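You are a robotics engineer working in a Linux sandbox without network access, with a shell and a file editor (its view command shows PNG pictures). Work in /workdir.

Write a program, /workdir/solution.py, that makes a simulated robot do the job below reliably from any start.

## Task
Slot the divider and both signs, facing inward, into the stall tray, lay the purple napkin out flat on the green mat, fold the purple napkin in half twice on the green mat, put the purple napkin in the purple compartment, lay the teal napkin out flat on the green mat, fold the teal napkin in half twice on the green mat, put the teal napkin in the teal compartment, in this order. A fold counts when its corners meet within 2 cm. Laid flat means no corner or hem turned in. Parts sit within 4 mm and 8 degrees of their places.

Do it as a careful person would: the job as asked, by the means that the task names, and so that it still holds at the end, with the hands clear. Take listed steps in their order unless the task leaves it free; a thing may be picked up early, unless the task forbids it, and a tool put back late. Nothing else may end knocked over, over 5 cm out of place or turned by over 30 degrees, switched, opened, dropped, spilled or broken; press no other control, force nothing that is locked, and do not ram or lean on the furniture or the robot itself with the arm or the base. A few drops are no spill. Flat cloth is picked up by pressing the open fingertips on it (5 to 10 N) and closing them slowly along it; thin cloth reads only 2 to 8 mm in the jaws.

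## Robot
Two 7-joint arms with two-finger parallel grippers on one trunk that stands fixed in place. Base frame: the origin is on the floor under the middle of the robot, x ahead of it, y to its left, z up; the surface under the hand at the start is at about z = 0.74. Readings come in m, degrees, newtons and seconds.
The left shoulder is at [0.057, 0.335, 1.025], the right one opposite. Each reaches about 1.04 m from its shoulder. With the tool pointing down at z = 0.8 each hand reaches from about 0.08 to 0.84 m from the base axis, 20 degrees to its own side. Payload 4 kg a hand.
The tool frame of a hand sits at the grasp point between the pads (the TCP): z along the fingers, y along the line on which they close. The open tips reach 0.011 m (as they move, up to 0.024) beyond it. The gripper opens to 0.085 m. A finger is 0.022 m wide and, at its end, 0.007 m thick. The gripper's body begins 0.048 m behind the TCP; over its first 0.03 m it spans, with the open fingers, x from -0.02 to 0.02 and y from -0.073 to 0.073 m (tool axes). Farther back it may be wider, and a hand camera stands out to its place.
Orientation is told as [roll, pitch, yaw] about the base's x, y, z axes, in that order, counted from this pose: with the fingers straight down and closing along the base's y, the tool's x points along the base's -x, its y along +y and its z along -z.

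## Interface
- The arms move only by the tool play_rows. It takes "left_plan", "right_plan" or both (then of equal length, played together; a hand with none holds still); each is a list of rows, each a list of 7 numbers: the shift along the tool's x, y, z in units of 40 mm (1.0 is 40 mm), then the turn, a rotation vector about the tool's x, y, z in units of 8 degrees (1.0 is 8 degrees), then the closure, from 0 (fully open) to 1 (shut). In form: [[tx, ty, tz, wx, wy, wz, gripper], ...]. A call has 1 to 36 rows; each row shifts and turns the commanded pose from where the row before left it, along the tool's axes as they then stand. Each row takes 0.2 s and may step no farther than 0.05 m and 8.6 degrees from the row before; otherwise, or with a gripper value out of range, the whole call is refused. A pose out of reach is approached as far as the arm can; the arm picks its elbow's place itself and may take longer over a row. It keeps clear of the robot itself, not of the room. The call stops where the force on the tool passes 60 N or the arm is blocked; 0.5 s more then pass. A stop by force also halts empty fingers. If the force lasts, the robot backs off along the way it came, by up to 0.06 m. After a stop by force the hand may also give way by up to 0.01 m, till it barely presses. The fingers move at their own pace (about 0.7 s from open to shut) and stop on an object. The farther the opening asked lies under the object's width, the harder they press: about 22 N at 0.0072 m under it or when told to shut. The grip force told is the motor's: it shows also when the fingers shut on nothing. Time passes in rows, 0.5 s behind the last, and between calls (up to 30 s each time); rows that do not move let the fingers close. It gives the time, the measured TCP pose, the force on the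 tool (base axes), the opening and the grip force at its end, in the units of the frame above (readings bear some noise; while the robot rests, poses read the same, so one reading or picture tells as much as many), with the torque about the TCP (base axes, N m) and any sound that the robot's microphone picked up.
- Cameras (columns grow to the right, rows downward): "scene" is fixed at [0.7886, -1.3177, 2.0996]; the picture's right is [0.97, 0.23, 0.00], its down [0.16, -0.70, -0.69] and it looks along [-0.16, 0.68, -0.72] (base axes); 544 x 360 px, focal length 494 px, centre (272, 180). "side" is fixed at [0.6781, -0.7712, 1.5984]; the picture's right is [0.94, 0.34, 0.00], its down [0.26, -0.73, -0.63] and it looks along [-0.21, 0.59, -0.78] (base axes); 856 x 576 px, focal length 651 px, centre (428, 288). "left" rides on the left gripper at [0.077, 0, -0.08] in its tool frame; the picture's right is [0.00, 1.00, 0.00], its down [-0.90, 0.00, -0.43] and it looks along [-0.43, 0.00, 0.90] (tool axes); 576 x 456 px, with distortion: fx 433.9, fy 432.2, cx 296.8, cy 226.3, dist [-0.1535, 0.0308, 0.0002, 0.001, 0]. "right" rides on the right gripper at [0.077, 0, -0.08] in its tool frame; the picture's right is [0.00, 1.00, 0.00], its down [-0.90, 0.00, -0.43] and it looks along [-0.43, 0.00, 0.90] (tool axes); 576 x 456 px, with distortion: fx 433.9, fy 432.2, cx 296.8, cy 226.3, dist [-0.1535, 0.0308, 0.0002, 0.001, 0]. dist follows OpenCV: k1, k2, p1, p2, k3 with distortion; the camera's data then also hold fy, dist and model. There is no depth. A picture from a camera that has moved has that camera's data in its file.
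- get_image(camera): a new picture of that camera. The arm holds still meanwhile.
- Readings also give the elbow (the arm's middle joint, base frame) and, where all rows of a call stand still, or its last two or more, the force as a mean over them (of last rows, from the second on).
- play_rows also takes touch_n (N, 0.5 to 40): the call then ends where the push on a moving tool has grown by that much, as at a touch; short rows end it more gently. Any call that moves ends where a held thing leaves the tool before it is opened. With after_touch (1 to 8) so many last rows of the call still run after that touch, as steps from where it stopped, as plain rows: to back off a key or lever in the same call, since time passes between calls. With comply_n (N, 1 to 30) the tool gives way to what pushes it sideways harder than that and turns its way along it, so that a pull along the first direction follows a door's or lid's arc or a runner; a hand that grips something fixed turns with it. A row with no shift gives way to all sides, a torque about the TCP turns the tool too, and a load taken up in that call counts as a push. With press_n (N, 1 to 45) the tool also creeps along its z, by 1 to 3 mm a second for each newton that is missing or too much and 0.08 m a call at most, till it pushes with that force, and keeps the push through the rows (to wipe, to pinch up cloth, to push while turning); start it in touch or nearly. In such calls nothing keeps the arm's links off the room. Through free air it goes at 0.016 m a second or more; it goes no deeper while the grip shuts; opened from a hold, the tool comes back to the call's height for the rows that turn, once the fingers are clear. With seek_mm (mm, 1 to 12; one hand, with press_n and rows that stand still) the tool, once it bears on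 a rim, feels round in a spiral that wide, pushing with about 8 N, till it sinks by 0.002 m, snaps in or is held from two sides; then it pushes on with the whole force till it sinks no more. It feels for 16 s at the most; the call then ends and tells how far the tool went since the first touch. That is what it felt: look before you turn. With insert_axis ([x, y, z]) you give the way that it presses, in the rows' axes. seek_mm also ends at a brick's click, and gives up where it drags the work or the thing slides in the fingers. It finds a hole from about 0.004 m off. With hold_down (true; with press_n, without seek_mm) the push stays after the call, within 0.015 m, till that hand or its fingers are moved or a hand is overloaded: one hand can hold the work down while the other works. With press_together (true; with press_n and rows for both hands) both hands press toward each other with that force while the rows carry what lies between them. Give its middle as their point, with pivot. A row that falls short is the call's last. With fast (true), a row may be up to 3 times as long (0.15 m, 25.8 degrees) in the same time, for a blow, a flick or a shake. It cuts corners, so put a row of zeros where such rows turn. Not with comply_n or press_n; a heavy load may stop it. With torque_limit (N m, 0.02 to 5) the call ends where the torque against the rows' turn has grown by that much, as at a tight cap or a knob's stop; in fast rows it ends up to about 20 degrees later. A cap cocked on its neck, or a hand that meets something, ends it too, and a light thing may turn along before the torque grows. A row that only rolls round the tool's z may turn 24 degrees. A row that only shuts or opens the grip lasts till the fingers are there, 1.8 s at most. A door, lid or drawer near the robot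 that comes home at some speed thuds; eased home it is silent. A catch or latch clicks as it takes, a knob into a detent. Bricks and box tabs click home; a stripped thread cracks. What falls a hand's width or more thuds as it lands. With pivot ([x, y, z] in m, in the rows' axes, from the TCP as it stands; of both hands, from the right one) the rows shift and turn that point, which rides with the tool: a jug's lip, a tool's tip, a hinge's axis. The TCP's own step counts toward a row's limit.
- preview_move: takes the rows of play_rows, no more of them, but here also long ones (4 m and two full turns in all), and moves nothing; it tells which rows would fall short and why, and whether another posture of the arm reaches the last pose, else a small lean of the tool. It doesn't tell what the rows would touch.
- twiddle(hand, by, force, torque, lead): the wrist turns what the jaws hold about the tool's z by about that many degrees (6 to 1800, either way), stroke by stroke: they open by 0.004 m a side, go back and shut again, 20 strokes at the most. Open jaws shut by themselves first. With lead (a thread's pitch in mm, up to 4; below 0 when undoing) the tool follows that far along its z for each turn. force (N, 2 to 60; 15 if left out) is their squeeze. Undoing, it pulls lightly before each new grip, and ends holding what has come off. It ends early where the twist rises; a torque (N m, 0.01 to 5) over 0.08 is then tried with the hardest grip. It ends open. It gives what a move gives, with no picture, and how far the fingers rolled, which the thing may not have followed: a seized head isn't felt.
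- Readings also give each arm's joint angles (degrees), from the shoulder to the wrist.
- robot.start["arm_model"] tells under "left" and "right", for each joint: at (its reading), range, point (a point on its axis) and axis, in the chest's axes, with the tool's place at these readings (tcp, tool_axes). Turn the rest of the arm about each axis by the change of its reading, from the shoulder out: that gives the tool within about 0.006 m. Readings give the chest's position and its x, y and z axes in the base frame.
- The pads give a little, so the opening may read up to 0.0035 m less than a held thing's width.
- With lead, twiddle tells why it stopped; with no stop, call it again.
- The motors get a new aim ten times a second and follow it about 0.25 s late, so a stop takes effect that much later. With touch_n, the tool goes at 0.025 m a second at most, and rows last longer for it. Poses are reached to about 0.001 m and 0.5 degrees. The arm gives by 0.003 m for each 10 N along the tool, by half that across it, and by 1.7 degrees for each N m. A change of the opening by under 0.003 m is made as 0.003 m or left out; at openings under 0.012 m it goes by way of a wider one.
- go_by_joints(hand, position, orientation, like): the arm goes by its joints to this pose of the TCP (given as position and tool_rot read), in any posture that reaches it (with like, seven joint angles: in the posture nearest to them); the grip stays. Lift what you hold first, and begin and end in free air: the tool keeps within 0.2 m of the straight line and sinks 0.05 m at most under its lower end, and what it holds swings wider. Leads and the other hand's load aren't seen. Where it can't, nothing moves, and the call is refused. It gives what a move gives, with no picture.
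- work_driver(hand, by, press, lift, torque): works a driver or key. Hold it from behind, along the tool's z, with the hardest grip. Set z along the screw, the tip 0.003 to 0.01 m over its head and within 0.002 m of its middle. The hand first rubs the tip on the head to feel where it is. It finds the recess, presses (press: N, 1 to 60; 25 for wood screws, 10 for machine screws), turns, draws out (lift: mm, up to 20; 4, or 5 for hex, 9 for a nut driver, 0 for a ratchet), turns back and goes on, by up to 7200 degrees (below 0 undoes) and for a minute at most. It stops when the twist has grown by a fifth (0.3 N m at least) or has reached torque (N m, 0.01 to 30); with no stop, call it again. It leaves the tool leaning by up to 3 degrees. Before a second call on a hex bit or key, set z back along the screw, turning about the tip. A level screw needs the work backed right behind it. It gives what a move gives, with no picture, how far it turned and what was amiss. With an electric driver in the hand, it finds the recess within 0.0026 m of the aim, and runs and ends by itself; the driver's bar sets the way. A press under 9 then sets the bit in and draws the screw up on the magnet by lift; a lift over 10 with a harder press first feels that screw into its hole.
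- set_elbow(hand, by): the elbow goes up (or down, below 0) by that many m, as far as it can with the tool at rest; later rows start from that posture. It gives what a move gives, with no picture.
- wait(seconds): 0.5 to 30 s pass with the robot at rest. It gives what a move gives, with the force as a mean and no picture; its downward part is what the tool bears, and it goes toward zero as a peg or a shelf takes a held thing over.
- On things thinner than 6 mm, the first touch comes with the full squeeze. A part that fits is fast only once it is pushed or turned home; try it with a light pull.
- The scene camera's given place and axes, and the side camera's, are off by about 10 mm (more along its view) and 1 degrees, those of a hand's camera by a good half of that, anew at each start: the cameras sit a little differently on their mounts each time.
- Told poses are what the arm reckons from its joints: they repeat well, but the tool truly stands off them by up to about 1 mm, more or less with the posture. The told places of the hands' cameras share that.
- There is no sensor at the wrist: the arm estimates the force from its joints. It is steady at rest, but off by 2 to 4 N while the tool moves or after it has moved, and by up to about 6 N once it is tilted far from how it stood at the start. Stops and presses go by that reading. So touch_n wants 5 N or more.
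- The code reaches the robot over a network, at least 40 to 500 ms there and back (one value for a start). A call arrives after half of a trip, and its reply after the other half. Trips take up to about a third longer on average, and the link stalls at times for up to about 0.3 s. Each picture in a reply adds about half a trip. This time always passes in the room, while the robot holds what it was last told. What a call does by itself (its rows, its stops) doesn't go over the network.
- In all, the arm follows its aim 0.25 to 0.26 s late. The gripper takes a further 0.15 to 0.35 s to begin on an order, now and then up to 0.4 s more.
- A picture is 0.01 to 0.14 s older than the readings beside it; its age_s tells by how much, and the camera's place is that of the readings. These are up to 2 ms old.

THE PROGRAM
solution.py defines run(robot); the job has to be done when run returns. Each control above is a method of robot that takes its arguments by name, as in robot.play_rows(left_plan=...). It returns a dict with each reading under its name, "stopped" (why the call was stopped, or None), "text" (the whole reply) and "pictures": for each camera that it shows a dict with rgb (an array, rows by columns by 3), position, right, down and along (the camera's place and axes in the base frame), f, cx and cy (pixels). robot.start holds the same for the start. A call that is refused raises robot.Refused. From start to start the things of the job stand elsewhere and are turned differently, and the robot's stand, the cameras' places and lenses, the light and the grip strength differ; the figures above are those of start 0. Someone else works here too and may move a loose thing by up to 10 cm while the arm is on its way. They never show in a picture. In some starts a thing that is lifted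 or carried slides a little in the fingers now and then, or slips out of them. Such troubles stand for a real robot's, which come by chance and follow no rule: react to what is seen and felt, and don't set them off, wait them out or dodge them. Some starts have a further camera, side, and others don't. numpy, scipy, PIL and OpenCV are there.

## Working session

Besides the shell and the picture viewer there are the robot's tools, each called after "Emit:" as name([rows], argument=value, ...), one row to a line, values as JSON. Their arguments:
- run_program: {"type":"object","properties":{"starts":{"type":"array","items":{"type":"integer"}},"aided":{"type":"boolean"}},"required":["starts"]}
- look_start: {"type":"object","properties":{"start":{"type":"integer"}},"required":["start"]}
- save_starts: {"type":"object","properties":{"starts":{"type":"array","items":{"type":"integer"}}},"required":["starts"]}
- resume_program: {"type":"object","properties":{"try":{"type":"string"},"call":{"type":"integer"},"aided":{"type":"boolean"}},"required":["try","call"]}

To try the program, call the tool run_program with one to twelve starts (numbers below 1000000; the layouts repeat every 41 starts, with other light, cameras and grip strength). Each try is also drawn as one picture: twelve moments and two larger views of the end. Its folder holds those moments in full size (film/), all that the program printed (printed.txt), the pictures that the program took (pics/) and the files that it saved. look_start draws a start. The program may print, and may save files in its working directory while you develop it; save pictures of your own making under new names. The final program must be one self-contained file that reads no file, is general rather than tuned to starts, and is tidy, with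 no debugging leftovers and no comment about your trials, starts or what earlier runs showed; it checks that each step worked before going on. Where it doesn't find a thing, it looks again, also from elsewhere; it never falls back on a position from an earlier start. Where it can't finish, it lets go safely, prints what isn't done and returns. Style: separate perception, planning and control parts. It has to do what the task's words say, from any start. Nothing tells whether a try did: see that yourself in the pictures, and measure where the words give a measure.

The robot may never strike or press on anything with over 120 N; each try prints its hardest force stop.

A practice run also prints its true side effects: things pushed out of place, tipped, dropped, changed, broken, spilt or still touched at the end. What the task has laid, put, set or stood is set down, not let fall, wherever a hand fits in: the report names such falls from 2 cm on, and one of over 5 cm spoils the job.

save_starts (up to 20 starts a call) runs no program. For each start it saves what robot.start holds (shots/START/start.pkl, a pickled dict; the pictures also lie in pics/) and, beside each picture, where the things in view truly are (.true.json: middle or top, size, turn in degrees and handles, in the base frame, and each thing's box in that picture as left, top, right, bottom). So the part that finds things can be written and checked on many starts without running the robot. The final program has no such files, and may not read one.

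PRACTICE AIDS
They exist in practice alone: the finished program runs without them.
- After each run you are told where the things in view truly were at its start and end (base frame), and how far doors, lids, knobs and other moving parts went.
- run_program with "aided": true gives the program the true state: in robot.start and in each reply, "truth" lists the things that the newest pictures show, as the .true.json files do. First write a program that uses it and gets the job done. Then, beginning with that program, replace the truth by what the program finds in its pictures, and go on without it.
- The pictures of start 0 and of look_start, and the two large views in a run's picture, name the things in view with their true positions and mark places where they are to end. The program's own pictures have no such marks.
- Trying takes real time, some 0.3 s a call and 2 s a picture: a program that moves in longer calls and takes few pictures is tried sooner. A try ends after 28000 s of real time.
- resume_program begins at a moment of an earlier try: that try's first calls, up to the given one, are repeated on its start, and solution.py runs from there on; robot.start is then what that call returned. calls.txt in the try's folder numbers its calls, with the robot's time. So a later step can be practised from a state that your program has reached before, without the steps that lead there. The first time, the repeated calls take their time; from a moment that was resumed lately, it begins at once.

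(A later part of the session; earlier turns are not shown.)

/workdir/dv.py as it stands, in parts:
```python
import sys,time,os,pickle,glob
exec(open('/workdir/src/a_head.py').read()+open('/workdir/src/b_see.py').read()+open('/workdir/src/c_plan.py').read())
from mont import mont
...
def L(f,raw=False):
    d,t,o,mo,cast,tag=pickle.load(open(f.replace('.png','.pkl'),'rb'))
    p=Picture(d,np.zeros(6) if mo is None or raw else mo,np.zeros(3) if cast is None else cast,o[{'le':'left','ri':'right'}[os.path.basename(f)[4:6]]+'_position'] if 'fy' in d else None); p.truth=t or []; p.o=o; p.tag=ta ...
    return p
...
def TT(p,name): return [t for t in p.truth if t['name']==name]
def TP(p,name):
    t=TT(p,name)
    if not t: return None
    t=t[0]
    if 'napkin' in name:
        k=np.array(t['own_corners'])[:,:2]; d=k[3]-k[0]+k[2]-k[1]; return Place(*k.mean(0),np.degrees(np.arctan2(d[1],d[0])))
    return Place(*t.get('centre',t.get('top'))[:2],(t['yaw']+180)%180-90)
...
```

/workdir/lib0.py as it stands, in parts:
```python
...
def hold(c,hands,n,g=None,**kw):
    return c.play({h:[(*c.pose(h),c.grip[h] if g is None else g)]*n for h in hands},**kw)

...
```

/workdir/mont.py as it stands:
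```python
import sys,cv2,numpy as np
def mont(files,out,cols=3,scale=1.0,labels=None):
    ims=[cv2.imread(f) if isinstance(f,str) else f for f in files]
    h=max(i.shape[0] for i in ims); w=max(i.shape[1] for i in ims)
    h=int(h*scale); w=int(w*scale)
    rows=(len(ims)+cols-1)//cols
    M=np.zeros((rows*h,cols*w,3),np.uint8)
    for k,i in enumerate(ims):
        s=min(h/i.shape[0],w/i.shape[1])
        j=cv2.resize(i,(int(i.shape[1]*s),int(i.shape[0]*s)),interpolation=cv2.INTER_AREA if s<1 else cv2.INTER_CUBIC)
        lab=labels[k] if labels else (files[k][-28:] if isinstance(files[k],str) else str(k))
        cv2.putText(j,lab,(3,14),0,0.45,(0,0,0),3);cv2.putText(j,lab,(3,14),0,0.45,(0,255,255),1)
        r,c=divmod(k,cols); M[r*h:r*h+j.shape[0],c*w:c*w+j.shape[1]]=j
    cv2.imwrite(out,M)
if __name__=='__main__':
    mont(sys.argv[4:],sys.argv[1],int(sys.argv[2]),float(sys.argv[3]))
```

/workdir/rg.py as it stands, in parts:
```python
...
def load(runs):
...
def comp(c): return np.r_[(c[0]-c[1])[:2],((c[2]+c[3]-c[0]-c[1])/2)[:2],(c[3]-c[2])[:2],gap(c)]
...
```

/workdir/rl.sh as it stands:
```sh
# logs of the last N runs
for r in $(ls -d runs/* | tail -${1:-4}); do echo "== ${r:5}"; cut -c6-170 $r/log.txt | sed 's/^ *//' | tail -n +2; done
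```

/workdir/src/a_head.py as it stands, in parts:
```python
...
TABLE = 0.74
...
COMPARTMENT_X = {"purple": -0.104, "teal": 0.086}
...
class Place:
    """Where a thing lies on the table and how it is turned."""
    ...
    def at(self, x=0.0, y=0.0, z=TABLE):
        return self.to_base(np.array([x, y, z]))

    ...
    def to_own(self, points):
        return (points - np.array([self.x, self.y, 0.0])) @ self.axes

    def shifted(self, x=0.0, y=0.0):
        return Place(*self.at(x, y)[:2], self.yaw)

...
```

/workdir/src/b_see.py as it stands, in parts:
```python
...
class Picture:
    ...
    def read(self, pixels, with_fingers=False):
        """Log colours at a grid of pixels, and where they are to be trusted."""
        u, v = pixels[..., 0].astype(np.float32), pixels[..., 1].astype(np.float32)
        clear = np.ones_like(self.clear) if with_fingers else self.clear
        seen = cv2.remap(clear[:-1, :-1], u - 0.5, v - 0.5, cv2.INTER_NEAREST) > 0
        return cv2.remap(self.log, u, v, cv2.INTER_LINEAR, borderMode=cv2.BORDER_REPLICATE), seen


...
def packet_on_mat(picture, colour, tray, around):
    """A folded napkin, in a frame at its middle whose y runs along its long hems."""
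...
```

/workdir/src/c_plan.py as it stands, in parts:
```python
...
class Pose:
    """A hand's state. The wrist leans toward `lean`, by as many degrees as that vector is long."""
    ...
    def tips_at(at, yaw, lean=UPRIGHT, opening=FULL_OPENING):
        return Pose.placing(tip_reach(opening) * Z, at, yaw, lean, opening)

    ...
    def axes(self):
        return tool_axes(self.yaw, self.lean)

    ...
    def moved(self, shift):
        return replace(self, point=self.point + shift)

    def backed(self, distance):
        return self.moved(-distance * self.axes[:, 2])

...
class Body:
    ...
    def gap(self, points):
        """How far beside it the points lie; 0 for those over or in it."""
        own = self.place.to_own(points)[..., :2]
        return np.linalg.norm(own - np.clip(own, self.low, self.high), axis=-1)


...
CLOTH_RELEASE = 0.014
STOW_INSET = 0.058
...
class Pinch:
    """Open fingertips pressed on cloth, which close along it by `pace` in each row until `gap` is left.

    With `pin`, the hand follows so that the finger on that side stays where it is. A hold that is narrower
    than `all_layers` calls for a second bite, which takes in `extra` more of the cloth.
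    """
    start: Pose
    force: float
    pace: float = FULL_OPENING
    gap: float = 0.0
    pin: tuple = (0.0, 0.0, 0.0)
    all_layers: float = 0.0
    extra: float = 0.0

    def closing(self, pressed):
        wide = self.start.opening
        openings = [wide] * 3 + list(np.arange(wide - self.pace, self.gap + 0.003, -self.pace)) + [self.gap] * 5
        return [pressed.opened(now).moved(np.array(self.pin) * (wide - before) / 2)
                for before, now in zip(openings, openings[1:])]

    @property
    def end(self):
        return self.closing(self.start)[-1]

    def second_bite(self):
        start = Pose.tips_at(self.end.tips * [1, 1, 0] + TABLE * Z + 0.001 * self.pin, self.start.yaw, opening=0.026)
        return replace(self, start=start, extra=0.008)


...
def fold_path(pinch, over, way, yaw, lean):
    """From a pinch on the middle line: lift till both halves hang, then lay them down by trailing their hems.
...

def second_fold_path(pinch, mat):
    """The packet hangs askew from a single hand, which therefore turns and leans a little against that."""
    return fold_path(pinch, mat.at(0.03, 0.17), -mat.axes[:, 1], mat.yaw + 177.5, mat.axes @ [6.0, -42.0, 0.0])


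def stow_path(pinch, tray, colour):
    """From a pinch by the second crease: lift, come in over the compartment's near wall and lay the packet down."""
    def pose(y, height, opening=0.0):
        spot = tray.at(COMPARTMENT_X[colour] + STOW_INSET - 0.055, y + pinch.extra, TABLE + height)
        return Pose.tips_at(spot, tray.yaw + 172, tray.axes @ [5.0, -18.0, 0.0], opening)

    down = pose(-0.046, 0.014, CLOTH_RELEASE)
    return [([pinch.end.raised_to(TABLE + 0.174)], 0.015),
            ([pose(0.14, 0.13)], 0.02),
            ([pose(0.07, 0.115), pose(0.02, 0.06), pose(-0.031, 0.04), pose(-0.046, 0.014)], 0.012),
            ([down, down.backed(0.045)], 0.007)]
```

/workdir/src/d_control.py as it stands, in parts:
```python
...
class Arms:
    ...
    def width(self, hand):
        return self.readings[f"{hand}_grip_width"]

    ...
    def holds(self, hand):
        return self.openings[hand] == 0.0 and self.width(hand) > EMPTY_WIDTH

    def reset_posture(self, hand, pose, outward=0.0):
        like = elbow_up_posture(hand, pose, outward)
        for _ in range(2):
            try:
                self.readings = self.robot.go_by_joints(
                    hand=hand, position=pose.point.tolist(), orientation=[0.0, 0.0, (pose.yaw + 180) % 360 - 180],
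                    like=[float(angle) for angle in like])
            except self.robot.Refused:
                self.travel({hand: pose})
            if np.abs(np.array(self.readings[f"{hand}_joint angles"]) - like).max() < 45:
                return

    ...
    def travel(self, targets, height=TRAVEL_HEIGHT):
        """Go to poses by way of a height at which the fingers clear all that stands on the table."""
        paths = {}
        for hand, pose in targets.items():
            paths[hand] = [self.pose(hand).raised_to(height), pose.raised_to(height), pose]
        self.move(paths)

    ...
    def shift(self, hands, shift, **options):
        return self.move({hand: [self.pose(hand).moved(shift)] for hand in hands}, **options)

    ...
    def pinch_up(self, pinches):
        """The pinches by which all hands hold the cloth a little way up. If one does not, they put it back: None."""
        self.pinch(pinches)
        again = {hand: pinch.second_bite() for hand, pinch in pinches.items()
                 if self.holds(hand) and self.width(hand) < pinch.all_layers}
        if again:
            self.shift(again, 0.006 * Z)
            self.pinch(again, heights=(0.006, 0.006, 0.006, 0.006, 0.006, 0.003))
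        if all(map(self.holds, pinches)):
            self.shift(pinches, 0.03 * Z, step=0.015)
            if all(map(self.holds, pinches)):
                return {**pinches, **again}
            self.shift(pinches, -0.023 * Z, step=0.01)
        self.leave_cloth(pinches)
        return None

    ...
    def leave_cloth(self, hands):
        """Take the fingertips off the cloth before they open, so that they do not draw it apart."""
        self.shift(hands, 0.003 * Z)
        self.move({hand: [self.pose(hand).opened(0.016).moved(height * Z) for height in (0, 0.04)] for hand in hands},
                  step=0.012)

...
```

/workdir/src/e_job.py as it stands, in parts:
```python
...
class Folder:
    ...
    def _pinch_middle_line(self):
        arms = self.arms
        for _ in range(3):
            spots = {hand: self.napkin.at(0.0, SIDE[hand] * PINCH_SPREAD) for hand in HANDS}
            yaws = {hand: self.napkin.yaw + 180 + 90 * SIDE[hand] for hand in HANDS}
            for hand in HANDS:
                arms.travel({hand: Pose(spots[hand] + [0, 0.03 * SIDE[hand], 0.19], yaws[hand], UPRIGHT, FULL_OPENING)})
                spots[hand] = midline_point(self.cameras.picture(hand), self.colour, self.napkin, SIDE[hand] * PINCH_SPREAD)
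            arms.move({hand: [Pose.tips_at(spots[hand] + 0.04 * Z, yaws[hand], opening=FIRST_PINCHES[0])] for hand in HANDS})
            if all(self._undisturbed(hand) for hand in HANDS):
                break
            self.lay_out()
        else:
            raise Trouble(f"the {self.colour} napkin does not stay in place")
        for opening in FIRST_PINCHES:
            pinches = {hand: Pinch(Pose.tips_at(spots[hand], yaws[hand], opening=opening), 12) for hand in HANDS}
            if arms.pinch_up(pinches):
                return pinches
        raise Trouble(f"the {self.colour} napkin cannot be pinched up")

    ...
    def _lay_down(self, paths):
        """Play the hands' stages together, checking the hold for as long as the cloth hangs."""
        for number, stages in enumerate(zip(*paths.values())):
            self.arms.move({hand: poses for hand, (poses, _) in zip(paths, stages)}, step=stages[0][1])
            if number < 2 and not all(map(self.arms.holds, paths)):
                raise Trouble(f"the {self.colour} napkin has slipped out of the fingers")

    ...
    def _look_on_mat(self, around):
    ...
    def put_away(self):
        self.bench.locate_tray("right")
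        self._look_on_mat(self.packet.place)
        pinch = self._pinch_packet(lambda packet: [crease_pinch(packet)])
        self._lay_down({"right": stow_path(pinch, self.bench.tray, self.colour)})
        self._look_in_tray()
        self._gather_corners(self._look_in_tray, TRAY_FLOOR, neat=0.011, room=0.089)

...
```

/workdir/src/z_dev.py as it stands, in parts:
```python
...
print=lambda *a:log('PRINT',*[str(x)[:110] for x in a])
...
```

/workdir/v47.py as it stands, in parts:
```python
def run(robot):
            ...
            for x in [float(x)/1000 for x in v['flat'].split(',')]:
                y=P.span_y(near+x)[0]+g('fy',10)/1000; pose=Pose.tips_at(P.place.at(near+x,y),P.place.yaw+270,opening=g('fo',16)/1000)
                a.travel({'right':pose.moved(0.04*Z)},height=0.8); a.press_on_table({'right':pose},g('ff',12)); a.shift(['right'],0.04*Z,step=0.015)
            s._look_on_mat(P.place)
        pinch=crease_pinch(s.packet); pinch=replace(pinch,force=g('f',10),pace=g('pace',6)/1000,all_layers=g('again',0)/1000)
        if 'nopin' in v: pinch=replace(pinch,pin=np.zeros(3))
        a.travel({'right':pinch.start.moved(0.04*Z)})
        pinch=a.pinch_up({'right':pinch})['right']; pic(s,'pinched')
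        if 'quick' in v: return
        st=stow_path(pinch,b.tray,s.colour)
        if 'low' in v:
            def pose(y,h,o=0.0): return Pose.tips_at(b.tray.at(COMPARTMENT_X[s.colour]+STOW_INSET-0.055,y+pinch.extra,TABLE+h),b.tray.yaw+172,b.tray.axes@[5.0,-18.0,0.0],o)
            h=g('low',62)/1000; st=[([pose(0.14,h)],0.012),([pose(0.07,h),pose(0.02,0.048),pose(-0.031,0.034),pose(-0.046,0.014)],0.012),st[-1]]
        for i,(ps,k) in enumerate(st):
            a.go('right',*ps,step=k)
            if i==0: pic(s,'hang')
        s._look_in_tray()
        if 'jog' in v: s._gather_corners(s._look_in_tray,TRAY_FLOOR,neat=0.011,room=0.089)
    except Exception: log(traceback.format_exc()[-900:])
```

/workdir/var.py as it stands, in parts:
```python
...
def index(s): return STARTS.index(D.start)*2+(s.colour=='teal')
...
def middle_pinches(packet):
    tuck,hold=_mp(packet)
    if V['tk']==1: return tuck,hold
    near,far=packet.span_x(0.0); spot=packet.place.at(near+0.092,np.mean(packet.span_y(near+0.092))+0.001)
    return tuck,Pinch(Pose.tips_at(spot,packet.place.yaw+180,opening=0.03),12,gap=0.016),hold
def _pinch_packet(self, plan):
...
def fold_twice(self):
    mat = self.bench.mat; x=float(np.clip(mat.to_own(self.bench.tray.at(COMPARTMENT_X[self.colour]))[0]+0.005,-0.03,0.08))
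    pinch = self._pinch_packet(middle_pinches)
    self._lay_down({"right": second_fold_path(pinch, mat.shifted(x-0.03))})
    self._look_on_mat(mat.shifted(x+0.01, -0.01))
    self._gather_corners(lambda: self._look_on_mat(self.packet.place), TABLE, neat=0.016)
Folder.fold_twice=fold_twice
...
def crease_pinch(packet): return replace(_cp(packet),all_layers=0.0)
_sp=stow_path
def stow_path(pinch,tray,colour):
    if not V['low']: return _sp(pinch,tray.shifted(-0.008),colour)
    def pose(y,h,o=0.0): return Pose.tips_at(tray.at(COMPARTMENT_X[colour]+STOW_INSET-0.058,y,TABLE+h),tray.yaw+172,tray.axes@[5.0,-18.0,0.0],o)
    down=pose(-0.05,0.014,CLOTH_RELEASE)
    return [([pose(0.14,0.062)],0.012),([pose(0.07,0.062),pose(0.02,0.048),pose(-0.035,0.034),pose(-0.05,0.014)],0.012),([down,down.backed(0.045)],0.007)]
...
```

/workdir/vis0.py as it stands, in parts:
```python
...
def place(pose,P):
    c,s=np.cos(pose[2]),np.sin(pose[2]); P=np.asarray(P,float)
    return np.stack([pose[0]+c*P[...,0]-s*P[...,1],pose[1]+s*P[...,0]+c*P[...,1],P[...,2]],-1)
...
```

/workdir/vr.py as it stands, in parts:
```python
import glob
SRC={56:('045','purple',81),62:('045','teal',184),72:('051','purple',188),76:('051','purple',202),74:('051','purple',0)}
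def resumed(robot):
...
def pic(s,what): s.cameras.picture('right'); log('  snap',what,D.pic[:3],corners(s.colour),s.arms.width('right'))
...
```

```bash
cd /workdir; python cl.py 057; cat > f2x.py <<'E'
from f2w import *
V={r['n']:r['v'] for r in load(sys.argv[1:])}
for c in rows: c['v']=V[c['n']]
for k in sorted({c['v'].get('tk',0) for c in rows}):
    R=[c for c in rows if c['v'].get('tk',0)==k]; M=np.array([comp(c['m0']) for c in R]); print('tk',k,'w2',sorted(round(c['w2'],1) for c in R),'\n  top',sorted(c['top'] for c in R),'\n  gap',sorted(round(gap(c['m0'])) for c in R),M.mean(0),M.std(0))
key=lambda c:tuple((k,v) for k,v in c['v'].items() if k!='tk')
for k in sorted({key(c) for c in rows}):
    R=[c for c in rows if key(c)==k]; M=np.array([comp(c['tray'])-comp(c['mat']) for c in R]); print(k,'d',M.mean(0),M.std(0),'\n  tray',np.array([comp(c['tray']) for c in R]).mean(0),[(round(gap(c['tray'])),round(gap(c['end']))) for c in R])
E
python f2x.py 057
```

```text
tk=1 low=0 si=90 s80p w1.5,1.5 F1 2 | w1.9 G21[22](-11,-8,0)(8,0,0)(-1,1,0)(4,6,1) >60 G13[11] | w1.9 G35[31](-16,-15,6)(8,-3,6)(0,8,7)(8,9,5) >60 G16[18] >60 G16[17]
tk=1 low=0 si=90 s83t w2.1,1.6 F1 1 | w2.1 G12[9] | w2.1 G24[25](-5,-5,6)(-4,-3,5)(-3,0,5)(13,9,6) >60 G14[3]
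tk=1 low=0 si=90 s86p w2.1,1.5 F1 3 | w2.5 G9[3] | w2.1 G19[18] >58 G20[7]
tk=1 low=0 si=90 s89t w2.9,2.3 F1 1 | w2.3 G22[24](-9,-8,1)(3,0,0)(-2,1,1)(7,5,1) >60 G12[9] | w2.1 G21[21](-10,-6,6)(3,-3,5)(0,5,9)(7,5,6) >46 G13[9]
tk=1 low=1 si=58 s79p w1.9,1.5 F1 1 | w1.9 G12[13] | w1.9 G12[15] >60 G16[1]
tk=1 low=1 si=58 s82t w1.6,1.6 F1 1 | w2.0 G12[7] | w2.0 G17[15] !stop 224 stopped in row 3 (right hand): the held thing left  >60 !stop 226 stopped in row 1 (right hand): the held thing left  G14[4]
tk=1 low=1 si=58 s85p w1.7,1.7 F1 1 | w2.0 G10[4] | w2.0 G8[6]
tk=1 low=1 si=58 s88t w2.0,2.0 F1 1 | w2.0 G12[14] | w2.0 G19[20] >60 G14[5]
tk=1 low=1 si=85 s81p w1.6,1.9 F1 1 | w1.9 G13[12] | w1.6 G15[12] >60 G13[7]
tk=1 low=1 si=85 s84t w2.1,2.1 F1 1 | w2.1 G16[16] | w1.8 G23[23](-5,-1,6)(-7,-6,5)(0,2,6)(12,6,6) >60 G22[2](-3,0,23)(-8,-6,5)(2,6,11)(9,1,5)
tk=1 low=1 si=85 s87p w4.0,2.2 F1 1 | w2.2 G12[10] | w2.2 G6[9]
tk=1 low=1 si=85 s90t w1.6,1.6 F1 3 | w2.0 G17[18] >60 G13[7] | w2.0 G21[24](-10,-4,7)(0,-6,5)(0,7,10)(9,3,11) >44 G13[10]
tk=2 low=0 si=90 s81t w1.9,1.9 F1 2 | w1.9 G8[9] | w1.6 G16[17] >60 G14[9]
tk=2 low=0 si=90 s84p w2.1,2.1 F1 1 | w2.1 G13[15] | w2.1 G23[24](-11,-3,5)(-5,-4,5)(4,6,6)(11,1,8) >31 G19[19] >31 G18[2]
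tk=2 low=0 si=90 s87t w1.4,1.4 F1 1 | w2.2 G59[58](-18,-22,1)(-5,-19,0)(9,13,0)(14,27,8) >60 G31[29](-11,-8,0)(6,-13,0)(1,3,0)(2,17,0) >60 G24[25](-12,-9,0)(10,-8,0)(3,5,0)(-2,12,2) >60 G28[24](-13,-12,0)(13,-4,0)(2,4,0)(-4,10,2) | w2.2 G61[71](-19,-22,17)(-4,-25,6)(16,25,5)(8,21,8) >54 G56[64](-9,-13,5)(-5,-26,5)(16,25,5)(0,13,5) >60 G42[42](-5,-10,6)(0,-22,5)(7,19,5)(-1,13,5) >60 G35[30](-3,-8,8)(2,-19,5)(3,15,5)(-2,13,6) !TROUBLE the teal napkin's corners do not meet
tk=2 low=0 si=90 s90p w1.6,1.6 F1 2 | w2.0 G152[66](-43,-24,0)(-28,-20,0)(-28,17,0)(98,28,13) >60 G142[54](-36,-25,0)(-21,-19,0)(-37,14,0)(94,30,8) >60 G129[12](-30,-26,0)(-15,-18,1)(-37,5,1)(82,38,9) !TROUBLE the purple napkin does not lie folded in half | w2.9 G160[73](-52,-37,8)(-18,-14,17)(-24,31,10)(96,19,22) !stop 124 stopped in row 9 (right hand): the held thing left  >60 G137[64](-40,-28,9)(-18,-15,9)(-28,26,11)(88,17,22) >51 G143[57](-40,-29,8)(-19,-14,11)(-33,24,6)(93,19,24) >60 G138[57](-37,-30,8)(-16,-15,11)(-35,22,7)(88,24,24) !TROUBLE the purple napkin's corners do not meet
tk=2 low=1 si=58 s80t w1.9,1.9 F1 1 | w2.3 G13[14] | w1.9 G12[11] >60 G17[4]
tk=2 low=1 si=58 s83p w1.6,1.6 F1 2 | w2.1 G24[26](-7,-8,2)(-4,-6,0)(0,5,0)(11,8,1) >60 G13[4] | w1.6 G63[59](-25,-26,9)(-6,-17,5)(15,21,5)(16,21,6) >55 G49[40](-20,-16,6)(4,-18,5)(10,21,5)(6,14,8) >47 G39[35](-17,-10,6)(3,-20,5)(8,19,5)(5,11,7) >33 !stop 126 stopped in row 1 (right hand): the held thing left  G34[23](-12,-4,5)(5,-19,5)(2,14,6)(5,10,7)
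tk=2 low=1 si=58 s86t w1.5,1.5 F1 4 | w2.1 G11[12] | w2.1 G9[12] >60 G13[4]
tk=2 low=1 si=58 s89p w1.6,3.1 F1 2 | w2.1 G88[46](-39,-12,0)(-25,-8,0)(23,0,0)(42,20,4) >60 G51[68](-21,-4,1)(-13,-10,0)(13,-5,0)(22,21,0) >60 G26[29](-12,3,0)(-4,-6,1)(11,-8,0)(6,11,1) >60 G26[55](-12,1,1)(-3,-5,1)(11,-8,0)(4,11,1) !TROUBLE the purple napkin's corners do not meet | w1.6 G104[51](-38,-26,7)(-26,-27,6)(42,32,35)(21,22,32) >53 G81[53](-23,-12,6)(-24,-24,7)(35,26,27)(11,9,8) >24 G80[46](-23,-13,6)(-25,-25,7)(34,25,25)(13,12,11) G80[44](-21,-11,6)(-24,-24,8)(35,26,23)(10,8,7) !TROUBLE the purple napkin's corners do not meet
tk=2 low=1 si=85 s79t w2.3,1.9 F1 3 | w1.9 G7[6] | w1.9 G12[11]
tk=2 low=1 si=85 s82p w1.6,2.0 F1 3 | w7.4 !stop 75 stopped in row 2 (right hand): the held thing left t G127[56](-41,-11,0)(-7,-20,14)(-21,-13,1)(71,47,6) >60 G115[146](-34,-11,3)(-5,-22,10)(-23,-17,3)(62,51,1) >60 G77[94](-23,-6,1)(2,-24,1)(-16,-13,0)(36,43,0) >60 G58[73](-17,0,0)(8,-24,2)(-12,-8,0)(22,32,5) !TROUBLE the purple napkin's corners do not meet | w2.0 G101[93](-40,-17,10)(-15,-29,5)(4,20,18)(49,28,15) >60 !stop 127 stopped in row 1 (right hand): the held thing left  G81[82](-31,-13,7)(-7,-31,5)(1,15,7)(36,28,24) >55 G64[66](-25,-11,7)(2,-29,5)(0,12,5)(21,28,24) >46 G60[71](-26,-9,5)(4,-30,5)(0,11,5)(21,27,6) !TROUBLE the purple napkin's corners do not meet
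tk=2 low=1 si=85 s85t w2.0,2.0 F1 1 | w2.0 G15[8] | w2.0 G9[8]
tk=2 low=1 si=85 s88p w2.0,1.7 F1 2 | w2.0 G7[4] | w2.0 G18[14] >60 G7[4]
tk 1.0 w2 [1.9, 1.9, 1.9, 2.0, 2.0, 2.0, 2.0, 2.1, 2.1, 2.2, 2.3, 2.5] 
  top [20, 20, 22, 23, 23, 24, 26, 27, 27, 28, 29, 31] 
  gap [8, 10, 10, 11, 11, 12, 13, 13, 15, 16, 21, 21] [-3.8 -0.5  3.2  5.9  5.1  2.2 13.2] [6.9 4.7 1.7 1.8 3.8 3.7 3.9]
tk 2.0 w2 [1.9, 1.9, 2.0, 2.0, 2.0, 2.1, 2.1, 2.1, 2.1, 2.2, 2.3, 7.4] 
  top [19, 19, 22, 23, 23, 26, 27, 31, 57, 59, 68, 68] 
  gap [6, 7, 8, 10, 12, 13, 14, 24, 59, 87, 126, 151] [-6.7  0.1 19.8 14.5 21.8  7.2 43.2] [10.9  3.9 25.2 15.4 40.  17.9 49. ]
(('low', 0.0), ('si', 90.0)) d [-2.2 -2.4 11.4  8.1  5.4 -5.5 16.5] [ 9.3  8.1  8.4  9.2  5.1 15.6  9.4] 
  tray [-10.5  -4.2  18.2  19.1  21.2  -1.2  43.9] [(34, 15), (15, 14), (23, 13), (23, 18), (18, 19), (60, 34), (20, 12), (159, 137)]
(('low', 1.0), ('si', 58.0)) d [-3.6 -4.4  8.7 10.7 -1.  -4.8 16.6] [ 6.   4.2 17.5 19.4  6.   9.3 28.3] 
  tray [-6.8 -2.6 13.2 15.4  1.  -2.2 29.8] [(11, 16), (11, 17), (16, 14), (62, 33), (7, 7), (9, 12), (18, 13), (103, 79)]
(('low', 1.0), ('si', 85.0)) d [-1.9 -1.8  7.4  3.1  2.1 -5.4  8.1] [ 3.5  5.4 14.4  8.2  3.9 10.2 14. ] 
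  tray [-5.2  1.9 11.   9.9 10.8 -0.2 25. ] [(11, 11), (14, 13), (100, 59), (22, 22), (9, 9), (5, 5), (17, 6), (21, 12)]
```

```bash
cd /workdir
grep -n "LOOK mat\|pinch" runs/057_start83/log.txt | head -7 | cut -c1-130
python - <<'E'
p='src/d_control.py'; s=open(p).read()
i=s.index('        again = {hand: pinch.second_bite()'); j=s.index('        if all(map(self.holds, pinches)):\n            self.shift(pinches, 0.03')
s=s[:i]+'''        for _ in range(2):
            again = {hand: pinch.deeper_bite() for hand, pinch in pinches.items()
                     if self.holds(hand) and self.width(hand) < pinch.all_layers}
            if again:
                self.shift(again, 0.006 * Z)
                self.pinch(again, heights=[0.006] * 5 + [0.003])
                pinches = {**pinches, **again}
'''+s[j:]
s=s.replace("                return {**pinches, **again}\n","                return pinches\n")
open(p,'w').write(s)
p='src/c_plan.py'; s=open(p).read()
s=s.replace('def second_bite','def deeper_bite').replace('extra=0.008)','extra=self.extra + 0.01)').replace('calls for a second bite','calls for a deeper bite')
i=s.index('def stow_path')
s=s[:i]+'''def stow_path(pinch, tray, colour):
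    """From a pinch by the second crease: draw the packet low over the compartment's near wall, its loose corners trailing."""
    def pose(y, height, opening=0.0):
        spot = tray.at(COMPARTMENT_X[colour] + STOW_INSET - 0.056, y + pinch.extra, TABLE + height)
        return Pose.tips_at(spot, tray.yaw + 172, tray.axes @ [5.0, -18.0, 0.0], opening)

    down = pose(-0.05, 0.014, CLOTH_RELEASE)
    return [([pose(0.14, 0.062)], 0.012),
            ([pose(0.07, 0.062), pose(0.02, 0.048)], 0.012),
            ([pose(-0.035, 0.034), pose(-0.05, 0.014)], 0.012),
            ([down, down.backed(0.045)], 0.007)]
'''
s=s.replace('''def second_fold_path(pinch, mat):
    """The packet hangs askew from a single hand, which therefore turns and leans a little against that."""
    return fold_path(pinch, mat.at(0.03, 0.17), -mat.axes[:, 1], mat.yaw + 177.5, mat.axes @ [6.0, -42.0, 0.0])
''','''def packet_place(mat, tray, colour):
    """Where a napkin is to lie once folded twice: on the mat, as nearly as may be in line with its compartment."""
    return mat.shifted(np.clip(mat.to_own(tray.at(COMPARTMENT_X[colour]))[0] + 0.015, -0.02, 0.09), -0.01)


def second_fold_path(pinch, goal):
    """The packet hangs askew from a single hand, which therefore turns and leans a little against that."""
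    return fold_path(pinch, goal.at(-0.01, 0.18), -goal.axes[:, 1], goal.yaw + 177.5, goal.axes @ [6.0, -42.0, 0.0])
''')
open(p,'w').write(s)
p='src/e_job.py'; s=open(p).read()
s=s.replace('''        mat = self.bench.mat
        pinch = self._pinch_packet(middle_pinches)
        self._lay_down({"right": second_fold_path(pinch, mat)})
        self._look_on_mat(mat.shifted(0.04, -0.01))
''','''        goal = packet_place(self.bench.mat, self.bench.tray, self.colour)
        self._lay_down({"right": second_fold_path(self._pinch_packet(middle_pinches), goal)})
        self._look_on_mat(goal)
''').replace('neat=0.011, room','neat=0.014, room')
open(p,'w').write(s)
p='v47.py'; s=open(p).read()
s=s.replace("        if 'quick' in v: return\n","""        if 'quick' in v: return
        if 're' in v:
            a.shift(['right'],-0.023*Z,step=0.01); a.leave_cloth(['right']); s._look_on_mat(P.place); STOW_INSET=g('re',100)/1000
            pinch=replace(crease_pinch(s.packet),all_layers=0); a.travel({'right':pinch.start.moved(0.04*Z)}); pinch=a.pinch_up({'right':pinch})['right']; pic(s,'pinched')
""")
open(p,'w').write(s)
E
cat > plan.txt <<'E'
again=1.8
si=100
re=100
E
N=$(grep "LOOK mat" runs/057_start83/log.txt | sed -n 4p | awk '{print $4+0}'); echo $N; sed -i "s/74:('051','purple',0)/83:('057','purple',$N)/" vr.py; cat vc.py vr.py v47.py > var.py; ./build.sh dev
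```

```text
9:[ 99]    pinch [0.0016, 0.0016]
10:[120]   LOOK mat 061 (0,140,1) (0,-139,0) (1,-140,0) (0,139,0) top 11 open 0.52 GAP 2 seen 2
14:[148]    pinch [0.0021]
15:[165]   LOOK mat 082 (-7,-8,2) (-4,-6,0) (0,5,0) (11,8,1) top 31 open 0.25 GAP 24 seen 26
17:[185]   LOOK mat 090 (-5,-2,4) (0,-3,0) (-1,0,0) (6,5,3) top 27 open 0.24 GAP 13 seen 4
20:[192]   LOOK mat 094 (-5,-2,4) (0,-3,0) (-1,0,0) (6,5,3) top 28 open 0.24 GAP 13 seen 15
21:[201]    pinch [0.0016]
94
```

Emit:
resume_program(try="057_start83", call=94, aided=true)

```text
start 83: the program ran to its end; ended at 223 s after 19 calls; force stops 0; side effects: none; picture: runs/058_start83/film.png
truly, at the start (base frame, m): plywood divider middle [0.662, -0.141, 0.767], turned -115.0 degrees; stall sign middle [0.643, -0.079, 0.776], turned -115.0 degrees; stall sign middle [0.602, -0.166, 0.776], turned -115.0 degrees; purple napkin middle [0.37, 0.29, 0.74], its own corners [[0.23, 0.43, 0.74], [0.23, 0.15, 0.74], [0.51, 0.15, 0.74], [0.51, 0.43, 0.74]], 100% lying open; green mat top [0.4, -0.035, 0.74], turned -90.0 degrees; purple compartment top [0.33, -0.37, 0.745], turned -90.0 degrees; teal napkin middle [0.67, 0.29, 0.74], its own corners [[0.53, 0.43, 0.74], [0.53, 0.15, 0.74], [0.81, 0.15, 0.74], [0.81, 0.43, 0.74]], 100% lying open; teal compartment top [0.521, -0.37, 0.745], turned -90.0 degrees; sign block middle [0.642, -0.132, 0.75], turned -115.0 degrees; stall tray middle [0.435, -0.37, 0.757], turned -90.0 degrees
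truly, at the end (base frame, m): plywood divider middle [0.662, -0.141, 0.767], turned -115.0 degrees; stall sign middle [0.643, -0.079, 0.776], turned -115.0 degrees; stall sign middle [0.602, -0.166, 0.776], turned -115.0 degrees; purple napkin middle [0.341, -0.367, 0.755], its own corners [[0.273, -0.327, 0.746], [0.294, -0.324, 0.745], [0.297, -0.296, 0.745], [0.298, -0.296, 0.747]], 19% lying open; green mat top [0.4, -0.035, 0.74], turned -90.0 degrees; purple compartment top [0.331, -0.37, 0.745], turned -90.0 degrees; teal napkin middle [0.67, 0.29, 0.74], its own corners [[0.53, 0.43, 0.74], [0.53, 0.15, 0.74], [0.81, 0.15, 0.74], [0.81, 0.43, 0.74]], 100% lying open; teal compartment top [0.522, -0.37, 0.745], turned -90.0 degrees; stall tray middle [0.435, -0.37, 0.757], turned -90.0 degrees; sign block middle [0.642, -0.132, 0.75], turned -115.0 degrees
```

Emit:
resume_program(try="057_start83", call=94, aided=true)

```text
start 83: the program ran to its end; ended at 216 s after 15 calls; force stops 0; side effects: none; picture: runs/059_start83/film.png
truly, at the start (base frame, m): plywood divider middle [0.662, -0.141, 0.767], turned -115.0 degrees; stall sign middle [0.643, -0.079, 0.776], turned -115.0 degrees; stall sign middle [0.602, -0.166, 0.776], turned -115.0 degrees; purple napkin middle [0.37, 0.29, 0.74], its own corners [[0.23, 0.43, 0.74], [0.23, 0.15, 0.74], [0.51, 0.15, 0.74], [0.51, 0.43, 0.74]], 100% lying open; green mat top [0.4, -0.035, 0.74], turned -90.0 degrees; purple compartment top [0.33, -0.37, 0.745], turned -90.0 degrees; teal napkin middle [0.67, 0.29, 0.74], its own corners [[0.53, 0.43, 0.74], [0.53, 0.15, 0.74], [0.81, 0.15, 0.74], [0.81, 0.43, 0.74]], 100% lying open; teal compartment top [0.521, -0.37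, 0.745], turned -90.0 degrees; sign block middle [0.642, -0.132, 0.75], turned -115.0 degrees; stall tray middle [0.435, -0.37, 0.757], turned -90.0 degrees
truly, at the end (base frame, m): plywood divider middle [0.662, -0.141, 0.767], turned -115.0 degrees; stall sign middle [0.643, -0.079, 0.776], turned -115.0 degrees; stall sign middle [0.602, -0.166, 0.776], turned -115.0 degrees; purple napkin middle [0.357, -0.377, 0.752], its own corners [[0.303, -0.309, 0.747], [0.307, -0.312, 0.746], [0.323, -0.298, 0.745], [0.329, -0.298, 0.748]], 22% lying open; green mat top [0.4, -0.035, 0.74], turned -90.0 degrees; purple compartment top [0.331, -0.37, 0.745], turned -90.0 degrees; teal napkin middle [0.67, 0.29, 0.74], its own corners [[0.53, 0.43, 0.74], [0.53, 0.15, 0.74], [0.81, 0.15, 0.74], [0.81, 0.43, 0.74]], 100% lying open; teal compartment top [0.522, -0.37, 0.745], turned -90.0 degrees; stall tray middle [0.435, -0.37, 0.757], turned -90.0 degrees; sign block middle [0.642, -0.132, 0.75], turned -115.0 degrees
```

Emit:
resume_program(try="057_start83", call=94, aided=true)

```text
start 83: the program ran to its end; ended at 232 s after 26 calls; force stops 0; side effects: none; picture: runs/060_start83/film.png
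truly, at the start (base frame, m): plywood divider middle [0.662, -0.141, 0.767], turned -115.0 degrees; stall sign middle [0.643, -0.079, 0.776], turned -115.0 degrees; stall sign middle [0.602, -0.166, 0.776], turned -115.0 degrees; purple napkin middle [0.37, 0.29, 0.74], its own corners [[0.23, 0.43, 0.74], [0.23, 0.15, 0.74], [0.51, 0.15, 0.74], [0.51, 0.43, 0.74]], 100% lying open; green mat top [0.4, -0.035, 0.74], turned -90.0 degrees; purple compartment top [0.33, -0.37, 0.745], turned -90.0 degrees; teal napkin middle [0.67, 0.29, 0.74], its own corners [[0.53, 0.43, 0.74], [0.53, 0.15, 0.74], [0.81, 0.15, 0.74], [0.81, 0.43, 0.74]], 100% lying open; teal compartment top [0.521, -0.37, 0.745], turned -90.0 degrees; sign block middle [0.642, -0.132, 0.75], turned -115.0 degrees; stall tray middle [0.435, -0.37, 0.757], turned -90.0 degrees
truly, at the end (base frame, m): plywood divider middle [0.662, -0.141, 0.767], turned -115.0 degrees; stall sign middle [0.643, -0.079, 0.776], turned -115.0 degrees; stall sign middle [0.602, -0.166, 0.776], turned -115.0 degrees; purple napkin middle [0.355, -0.385, 0.751], its own corners [[0.296, -0.319, 0.751], [0.312, -0.321, 0.745], [0.32, -0.311, 0.745], [0.324, -0.308, 0.75]], 18% lying open; green mat top [0.4, -0.035, 0.74], turned -90.0 degrees; purple compartment top [0.33, -0.37, 0.745], turned -90.0 degrees; teal napkin middle [0.67, 0.29, 0.74], its own corners [[0.53, 0.43, 0.74], [0.53, 0.15, 0.74], [0.81, 0.15, 0.74], [0.81, 0.43, 0.74]], 100% lying open; teal compartment top [0.521, -0.37, 0.745], turned -90.0 degrees; stall tray middle [0.435, -0.37, 0.757], turned -90.0 degrees; sign block middle [0.642, -0.132, 0.75], turned -115.0 degrees
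```

Emit:
resume_program(try="051_start72", call=188, aided=true)

```text
start 72: the program ran to its end; ended at 414 s after 19 calls; force stops 0; side effects: none; picture: runs/061_start72/film.png
truly, at the start (base frame, m): plywood divider middle [0.662, 0.005, 0.767], turned -90.0 degrees; stall sign middle [0.618, 0.053, 0.776], turned -90.0 degrees; stall sign middle [0.618, -0.043, 0.776], turned -90.0 degrees; purple napkin middle [0.37, 0.39, 0.74], its own corners [[0.23, 0.53, 0.74], [0.23, 0.25, 0.74], [0.51, 0.25, 0.74], [0.51, 0.53, 0.74]], 100% lying open; green mat top [0.4, 0.065, 0.74], turned -90.0 degrees; purple compartment top [0.331, -0.27, 0.745], turned -90.0 degrees; teal napkin middle [0.67, 0.39, 0.74], its own corners [[0.53, 0.53, 0.74], [0.53, 0.25, 0.74], [0.81, 0.25, 0.74], [0.81, 0.53, 0.74]], 100% lying open; teal compartment top [0.522, -0.27, 0.745], turned -90.0 degrees; stall tray middle [0.435, -0.27, 0.757], turned -90.0 degrees
truly, at the end (base frame, m): plywood divider middle [0.426, -0.27, 0.767], turned -90.0 degrees; stall sign middle [0.629, -0.221, 0.79], turned -90.0 degrees; stall sign middle [0.629, -0.318, 0.79], turned -89.0 degrees; purple napkin middle [0.342, -0.28, 0.752], its own corners [[0.269, -0.234, 0.747], [0.281, -0.229, 0.745], [0.282, -0.219, 0.745], [0.286, -0.217, 0.746]], 20% lying open; green mat top [0.4, 0.065, 0.74], turned -90.0 degrees; purple compartment top [0.331, -0.27, 0.745], turned -90.0 degrees; teal napkin middle [0.67, 0.39, 0.74], its own corners [[0.53, 0.53, 0.74], [0.53, 0.25, 0.74], [0.81, 0.25, 0.74], [0.81, 0.53, 0.74]], 100% lying open; teal compartment top [0.522, -0.27, 0.745], turned -90.0 degrees; stall tray middle [0.435, -0.27, 0.757], turned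 -90.0 degrees; sign block middle [0.64, 0.005, 0.75], turned -90.0 degrees
```

```bash
cd /workdir; bash rl.sh 4; python mont.py m.png 4 0.6 $(for r in $(ls -d runs/*|tail -4); do ls $r/0*.png | tail -2; done)
```

```text
== 058_start83
VARIANT again=1.8
pinch [0.0016]
pinch [0.0021]
snap pinched 012 (-4,1,1) (1,-7,0) (-1,1,0) (5,5,2) top 52 open 0.18 GAP 13 0.0021
snap hang 014 (-7,-8,8) (-1,-15,0) (3,11,0) (6,13,1) top 83 open 0.17 GAP 30 0.0021
LOOK tray 019 (-17,-16,6) (3,-13,5) (6,14,5) (7,14,7) top 60 open 0.19 GAP 39 seen 41
== 059_start83
VARIANT si=100
pinch [0.0021]
snap pinched 008 (-5,0,5) (1,-4,0) (-2,0,0) (6,4,4) top 49 open 0.20 GAP 12 0.0021
snap hang 010 (-6,-3,0) (-9,-11,0) (3,6,0) (13,9,1) top 82 open 0.18 GAP 31 0.0021
LOOK tray 015 (-12,-4,7) (-8,-7,6) (7,6,5) (13,6,8) top 35 open 0.22 GAP 28 seen 32
== 060_start83
VARIANT re=100
pinch [0.0016]
snap pinched 008 (-5,-1,4) (1,-4,0) (-1,0,0) (6,6,3) top 44 open 0.20 GAP 14 0.0016
LOOK mat 013 (-5,0,9) (0,-6,0) (-1,0,0) (6,7,5) top 27 open 0.21 GAP 15 seen 19
pinch [0.0021]
snap pinched 019 (-7,-1,4) (2,-5,1) (-2,0,0) (7,6,4) top 46 open 0.18 GAP 16 0.0021
snap hang 021 (-11,-3,2) (-4,-9,0) (4,4,0) (10,9,1) top 78 open 0.15 GAP 25 0.0021
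LOOK tray 026 (-17,-4,11) (-1,-6,5) (7,3,5) (11,6,10) top 30 open 0.18 GAP 30 seen 36
== 061_start72
VARIANT again=1.8
pinch [0.0015]
pinch [0.0019]
snap pinched 012 (-5,-4,1) (0,-4,0) (-1,2,1) (5,6,1) top 51 open 0.18 GAP 15 0.0019
snap hang 014 (-8,-9,8) (-1,-7,0) (4,7,0) (6,8,0) top 84 open 0.17 GAP 24 0.0019
LOOK tray 019 (-10,-9,7) (1,-4,5) (2,5,5) (6,7,6) top 35 open 0.20 GAP 24 seen 19
```

View /workdir/m.png

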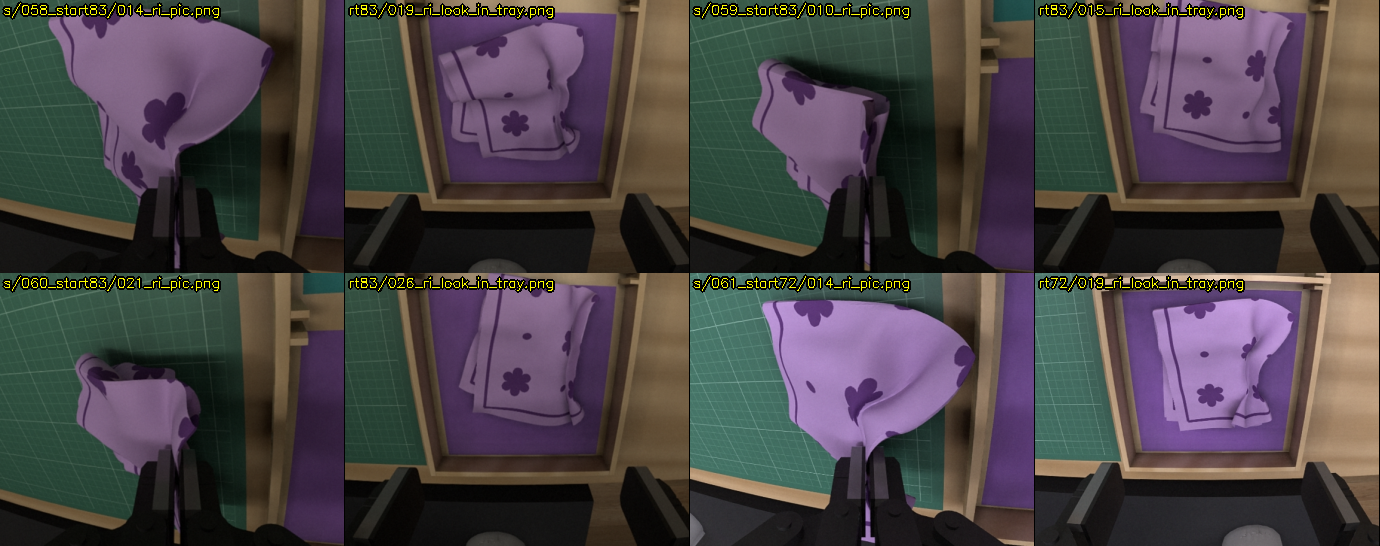

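```bash
cd /workdir; sed -n 168,180p runs/051_start72/calls.txt | cut -c1-200; cat > f2y.py <<'E'
import sys
from f2w import rows,comp,gap
from dv import *
from multiprocessing import Pool
def one(c):
    fs=sorted(glob.glob(c['r']+'/*.pkl')); k=[i for i,f in enumerate(fs) if os.path.basename(f)[:3]==c['pic']][0]
    pre=[f for f in fs[:k] if 'pinch_packet' in f][-1]; lk=[f for f in fs[:k] if 'look_on_mat' in f][-1]
    col={'p':'purple','t':'teal'}[c['n'][-1]]; p=L(lk); t=TT(p,col+' napkin')[0]; K=np.array(t['own_corners'])
    T=[f for f in fs[:k] if 'locate_tray' in f][0]; T=TP(L(T),'stall tray')
    P=packet_on_mat(p,col,T,Place(*t['centre'][:2])); tuck,hold=middle_pinches(P)
    d=K[0]+K[3]-K[1]-K[2]; yaw=np.degrees(np.arctan2(-d[0],d[1])); N=Place(*K.mean(0)[:2],yaw)
    top=N.to_own((K[0]+K[1])/2); bot=N.to_own((K[2]+K[3])/2)
    a,b=N.to_own(tuck.start.tips)*1000,N.to_own(hold.start.tips)*1000
    return [a[0],a[1],b[0],b[1],P.place.yaw-yaw,(bot-top)[0]*1000,(bot-top)[1]*1000,t['top_z']*1000-740,N.x*1000,N.y*1000]
R=[c for c in rows]
X=np.array(Pool(12).map(one,R)); pickle.dump((R,X),open('f2y.pk','wb'))
E
python f2y.py 034 040 041 043 045 051 057; python - <<'E'
import pickle,numpy as np,sys
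from rg import comp,gap,load
R,X=pickle.load(open('/workdir/f2y.pk','rb'))
V={r['n']:r['v'] for r in load(['057'])}
ok=np.array([V.get(c['n'],{}).get('tk',1)==1 for c in R]); R=[c for c,o in zip(R,ok) if o]; X=X[ok]
np.set_printoptions(suppress=True,precision=2,linewidth=200)
Y=np.array([[c['top'],c['w2'],c['ws'][0],*comp(c['m0'])] for c in R])
print('tuck x,y hold x,y dyaw bot-top x,y F1top Nx Ny'); print(X.mean(0),X.std(0))
from scipy.stats import spearmanr
for i,n in enumerate('top w2 ws c01x c01y iox ioy c32x c32y gap'.split()): print('%-5s'%n,'%.1f %.1f'%(Y[:,i].mean(),Y[:,i].std()),np.array([spearmanr(X[:,j],Y[:,i])[0] for j in range(X.shape[1])]))
for run in sorted({c['n'][:3] for c in R}):
    m=np.array([c['n'][:3]==run for c in R]); print(run,m.sum(),np.median(Y[m],0),X[m].mean(0)[:5])
D={c['n']:y for c,y in zip(R,Y)}; P=np.array([(D[n],D[n[:-1]+'t']) for n in D if n[-1]=='p' and n[:-1]+'t' in D]); print('pairs',len(P),np.array([spearmanr(P[:,0,i],P[:,1,i])[0] for i in range(10)]))
E
```

```text
168 331.2 s play_rows
169 331.6 s get_image
170 333.5 s play_rows
171 335.3 s play_rows
172 338.1 s play_rows
173 340.4 s play_rows
174 342.2 s play_rows
175 344.0 s play_rows
176 348.5 s play_rows
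177 349.8 s play_rows
178 352.3 s play_rows
179 355.7 s play_rows
180 361.6 s play_rows
tuck x,y hold x,y dyaw bot-top x,y F1top Nx Ny
[117.23   0.79  61.2    1.31   0.01  -0.64  -0.48   8.97 355.2    5.23] [ 6.99  0.94  1.5   0.96  0.55  2.24  2.81  1.7  25.64 30.83]
top   21.7 4.5 [ 0.37  0.04  0.32  0.02  0.04  0.21  0.24 -0.28 -0.28 -0.08]
w2    2.1 0.2 [ 0.   -0.01 -0.05  0.09 -0.05 -0.12  0.09 -0.02  0.21 -0.  ]
ws    1.9 0.2 [-0.1  -0.19 -0.15 -0.15 -0.21 -0.14  0.12 -0.02  0.13 -0.  ]
c01x  -4.4 6.3 [-0.1   0.12 -0.14  0.1   0.18 -0.16 -0.26 -0.04 -0.09 -0.06]
c01y  -2.2 4.2 [-0.05 -0.05 -0.07 -0.05  0.12  0.01 -0.11 -0.19 -0.12  0.11]
iox   1.7 3.2 [ 0.2   0.2   0.14  0.15  0.04  0.39  0.19 -0.14 -0.16 -0.09]
ioy   4.2 2.4 [ 0.29  0.16  0.23  0.14  0.1   0.18  0.29 -0.13 -0.19 -0.14]
c32x  2.1 6.2 [ 0.27  0.19  0.21  0.02  0.1   0.01  0.43 -0.11 -0.09 -0.06]
c32y  -0.8 5.5 [ 0.15 -0.01  0.13 -0.14  0.03  0.08  0.38 -0.03 -0.07  0.04]
gap   12.1 5.5 [ 0.22 -0.    0.17  0.02 -0.09  0.12  0.36 -0.01 -0.05 -0.12]
034 24 [20.    2.    2.   -6.5  -4.    0.75  3.5  -2.   -4.   11.4 ] [116.39   0.48  61.06   1.11  -0.04]
041 24 [22.    2.1   2.   -5.   -3.    1.25  3.75  2.   -1.   12.47] [117.19   0.63  60.77   1.05   0.1 ]
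043 23 [21.    2.    2.   -3.    0.    2.    3.5   3.    0.   10.25] [117.78   0.69  61.47   1.19   0.02]
045 22 [20.5   2.    2.   -4.5  -3.    1.25  4.25  3.    0.   12.26] [114.18   0.85  60.86   1.61  -0.21]
051 22 [22.5   2.3   1.95 -1.   -2.    2.5   4.75 -0.5  -3.   11.05] [119.13   1.31  61.45   1.71   0.11]
057 12 [25.    2.    2.   -2.    1.    2.75  6.    4.    3.   12.12] [120.04   0.82  62.03   1.2    0.14]
pairs 57 [ 0.02  0.5   0.77  0.17 -0.09  0.15  0.05  0.12  0.16  0.21]
```

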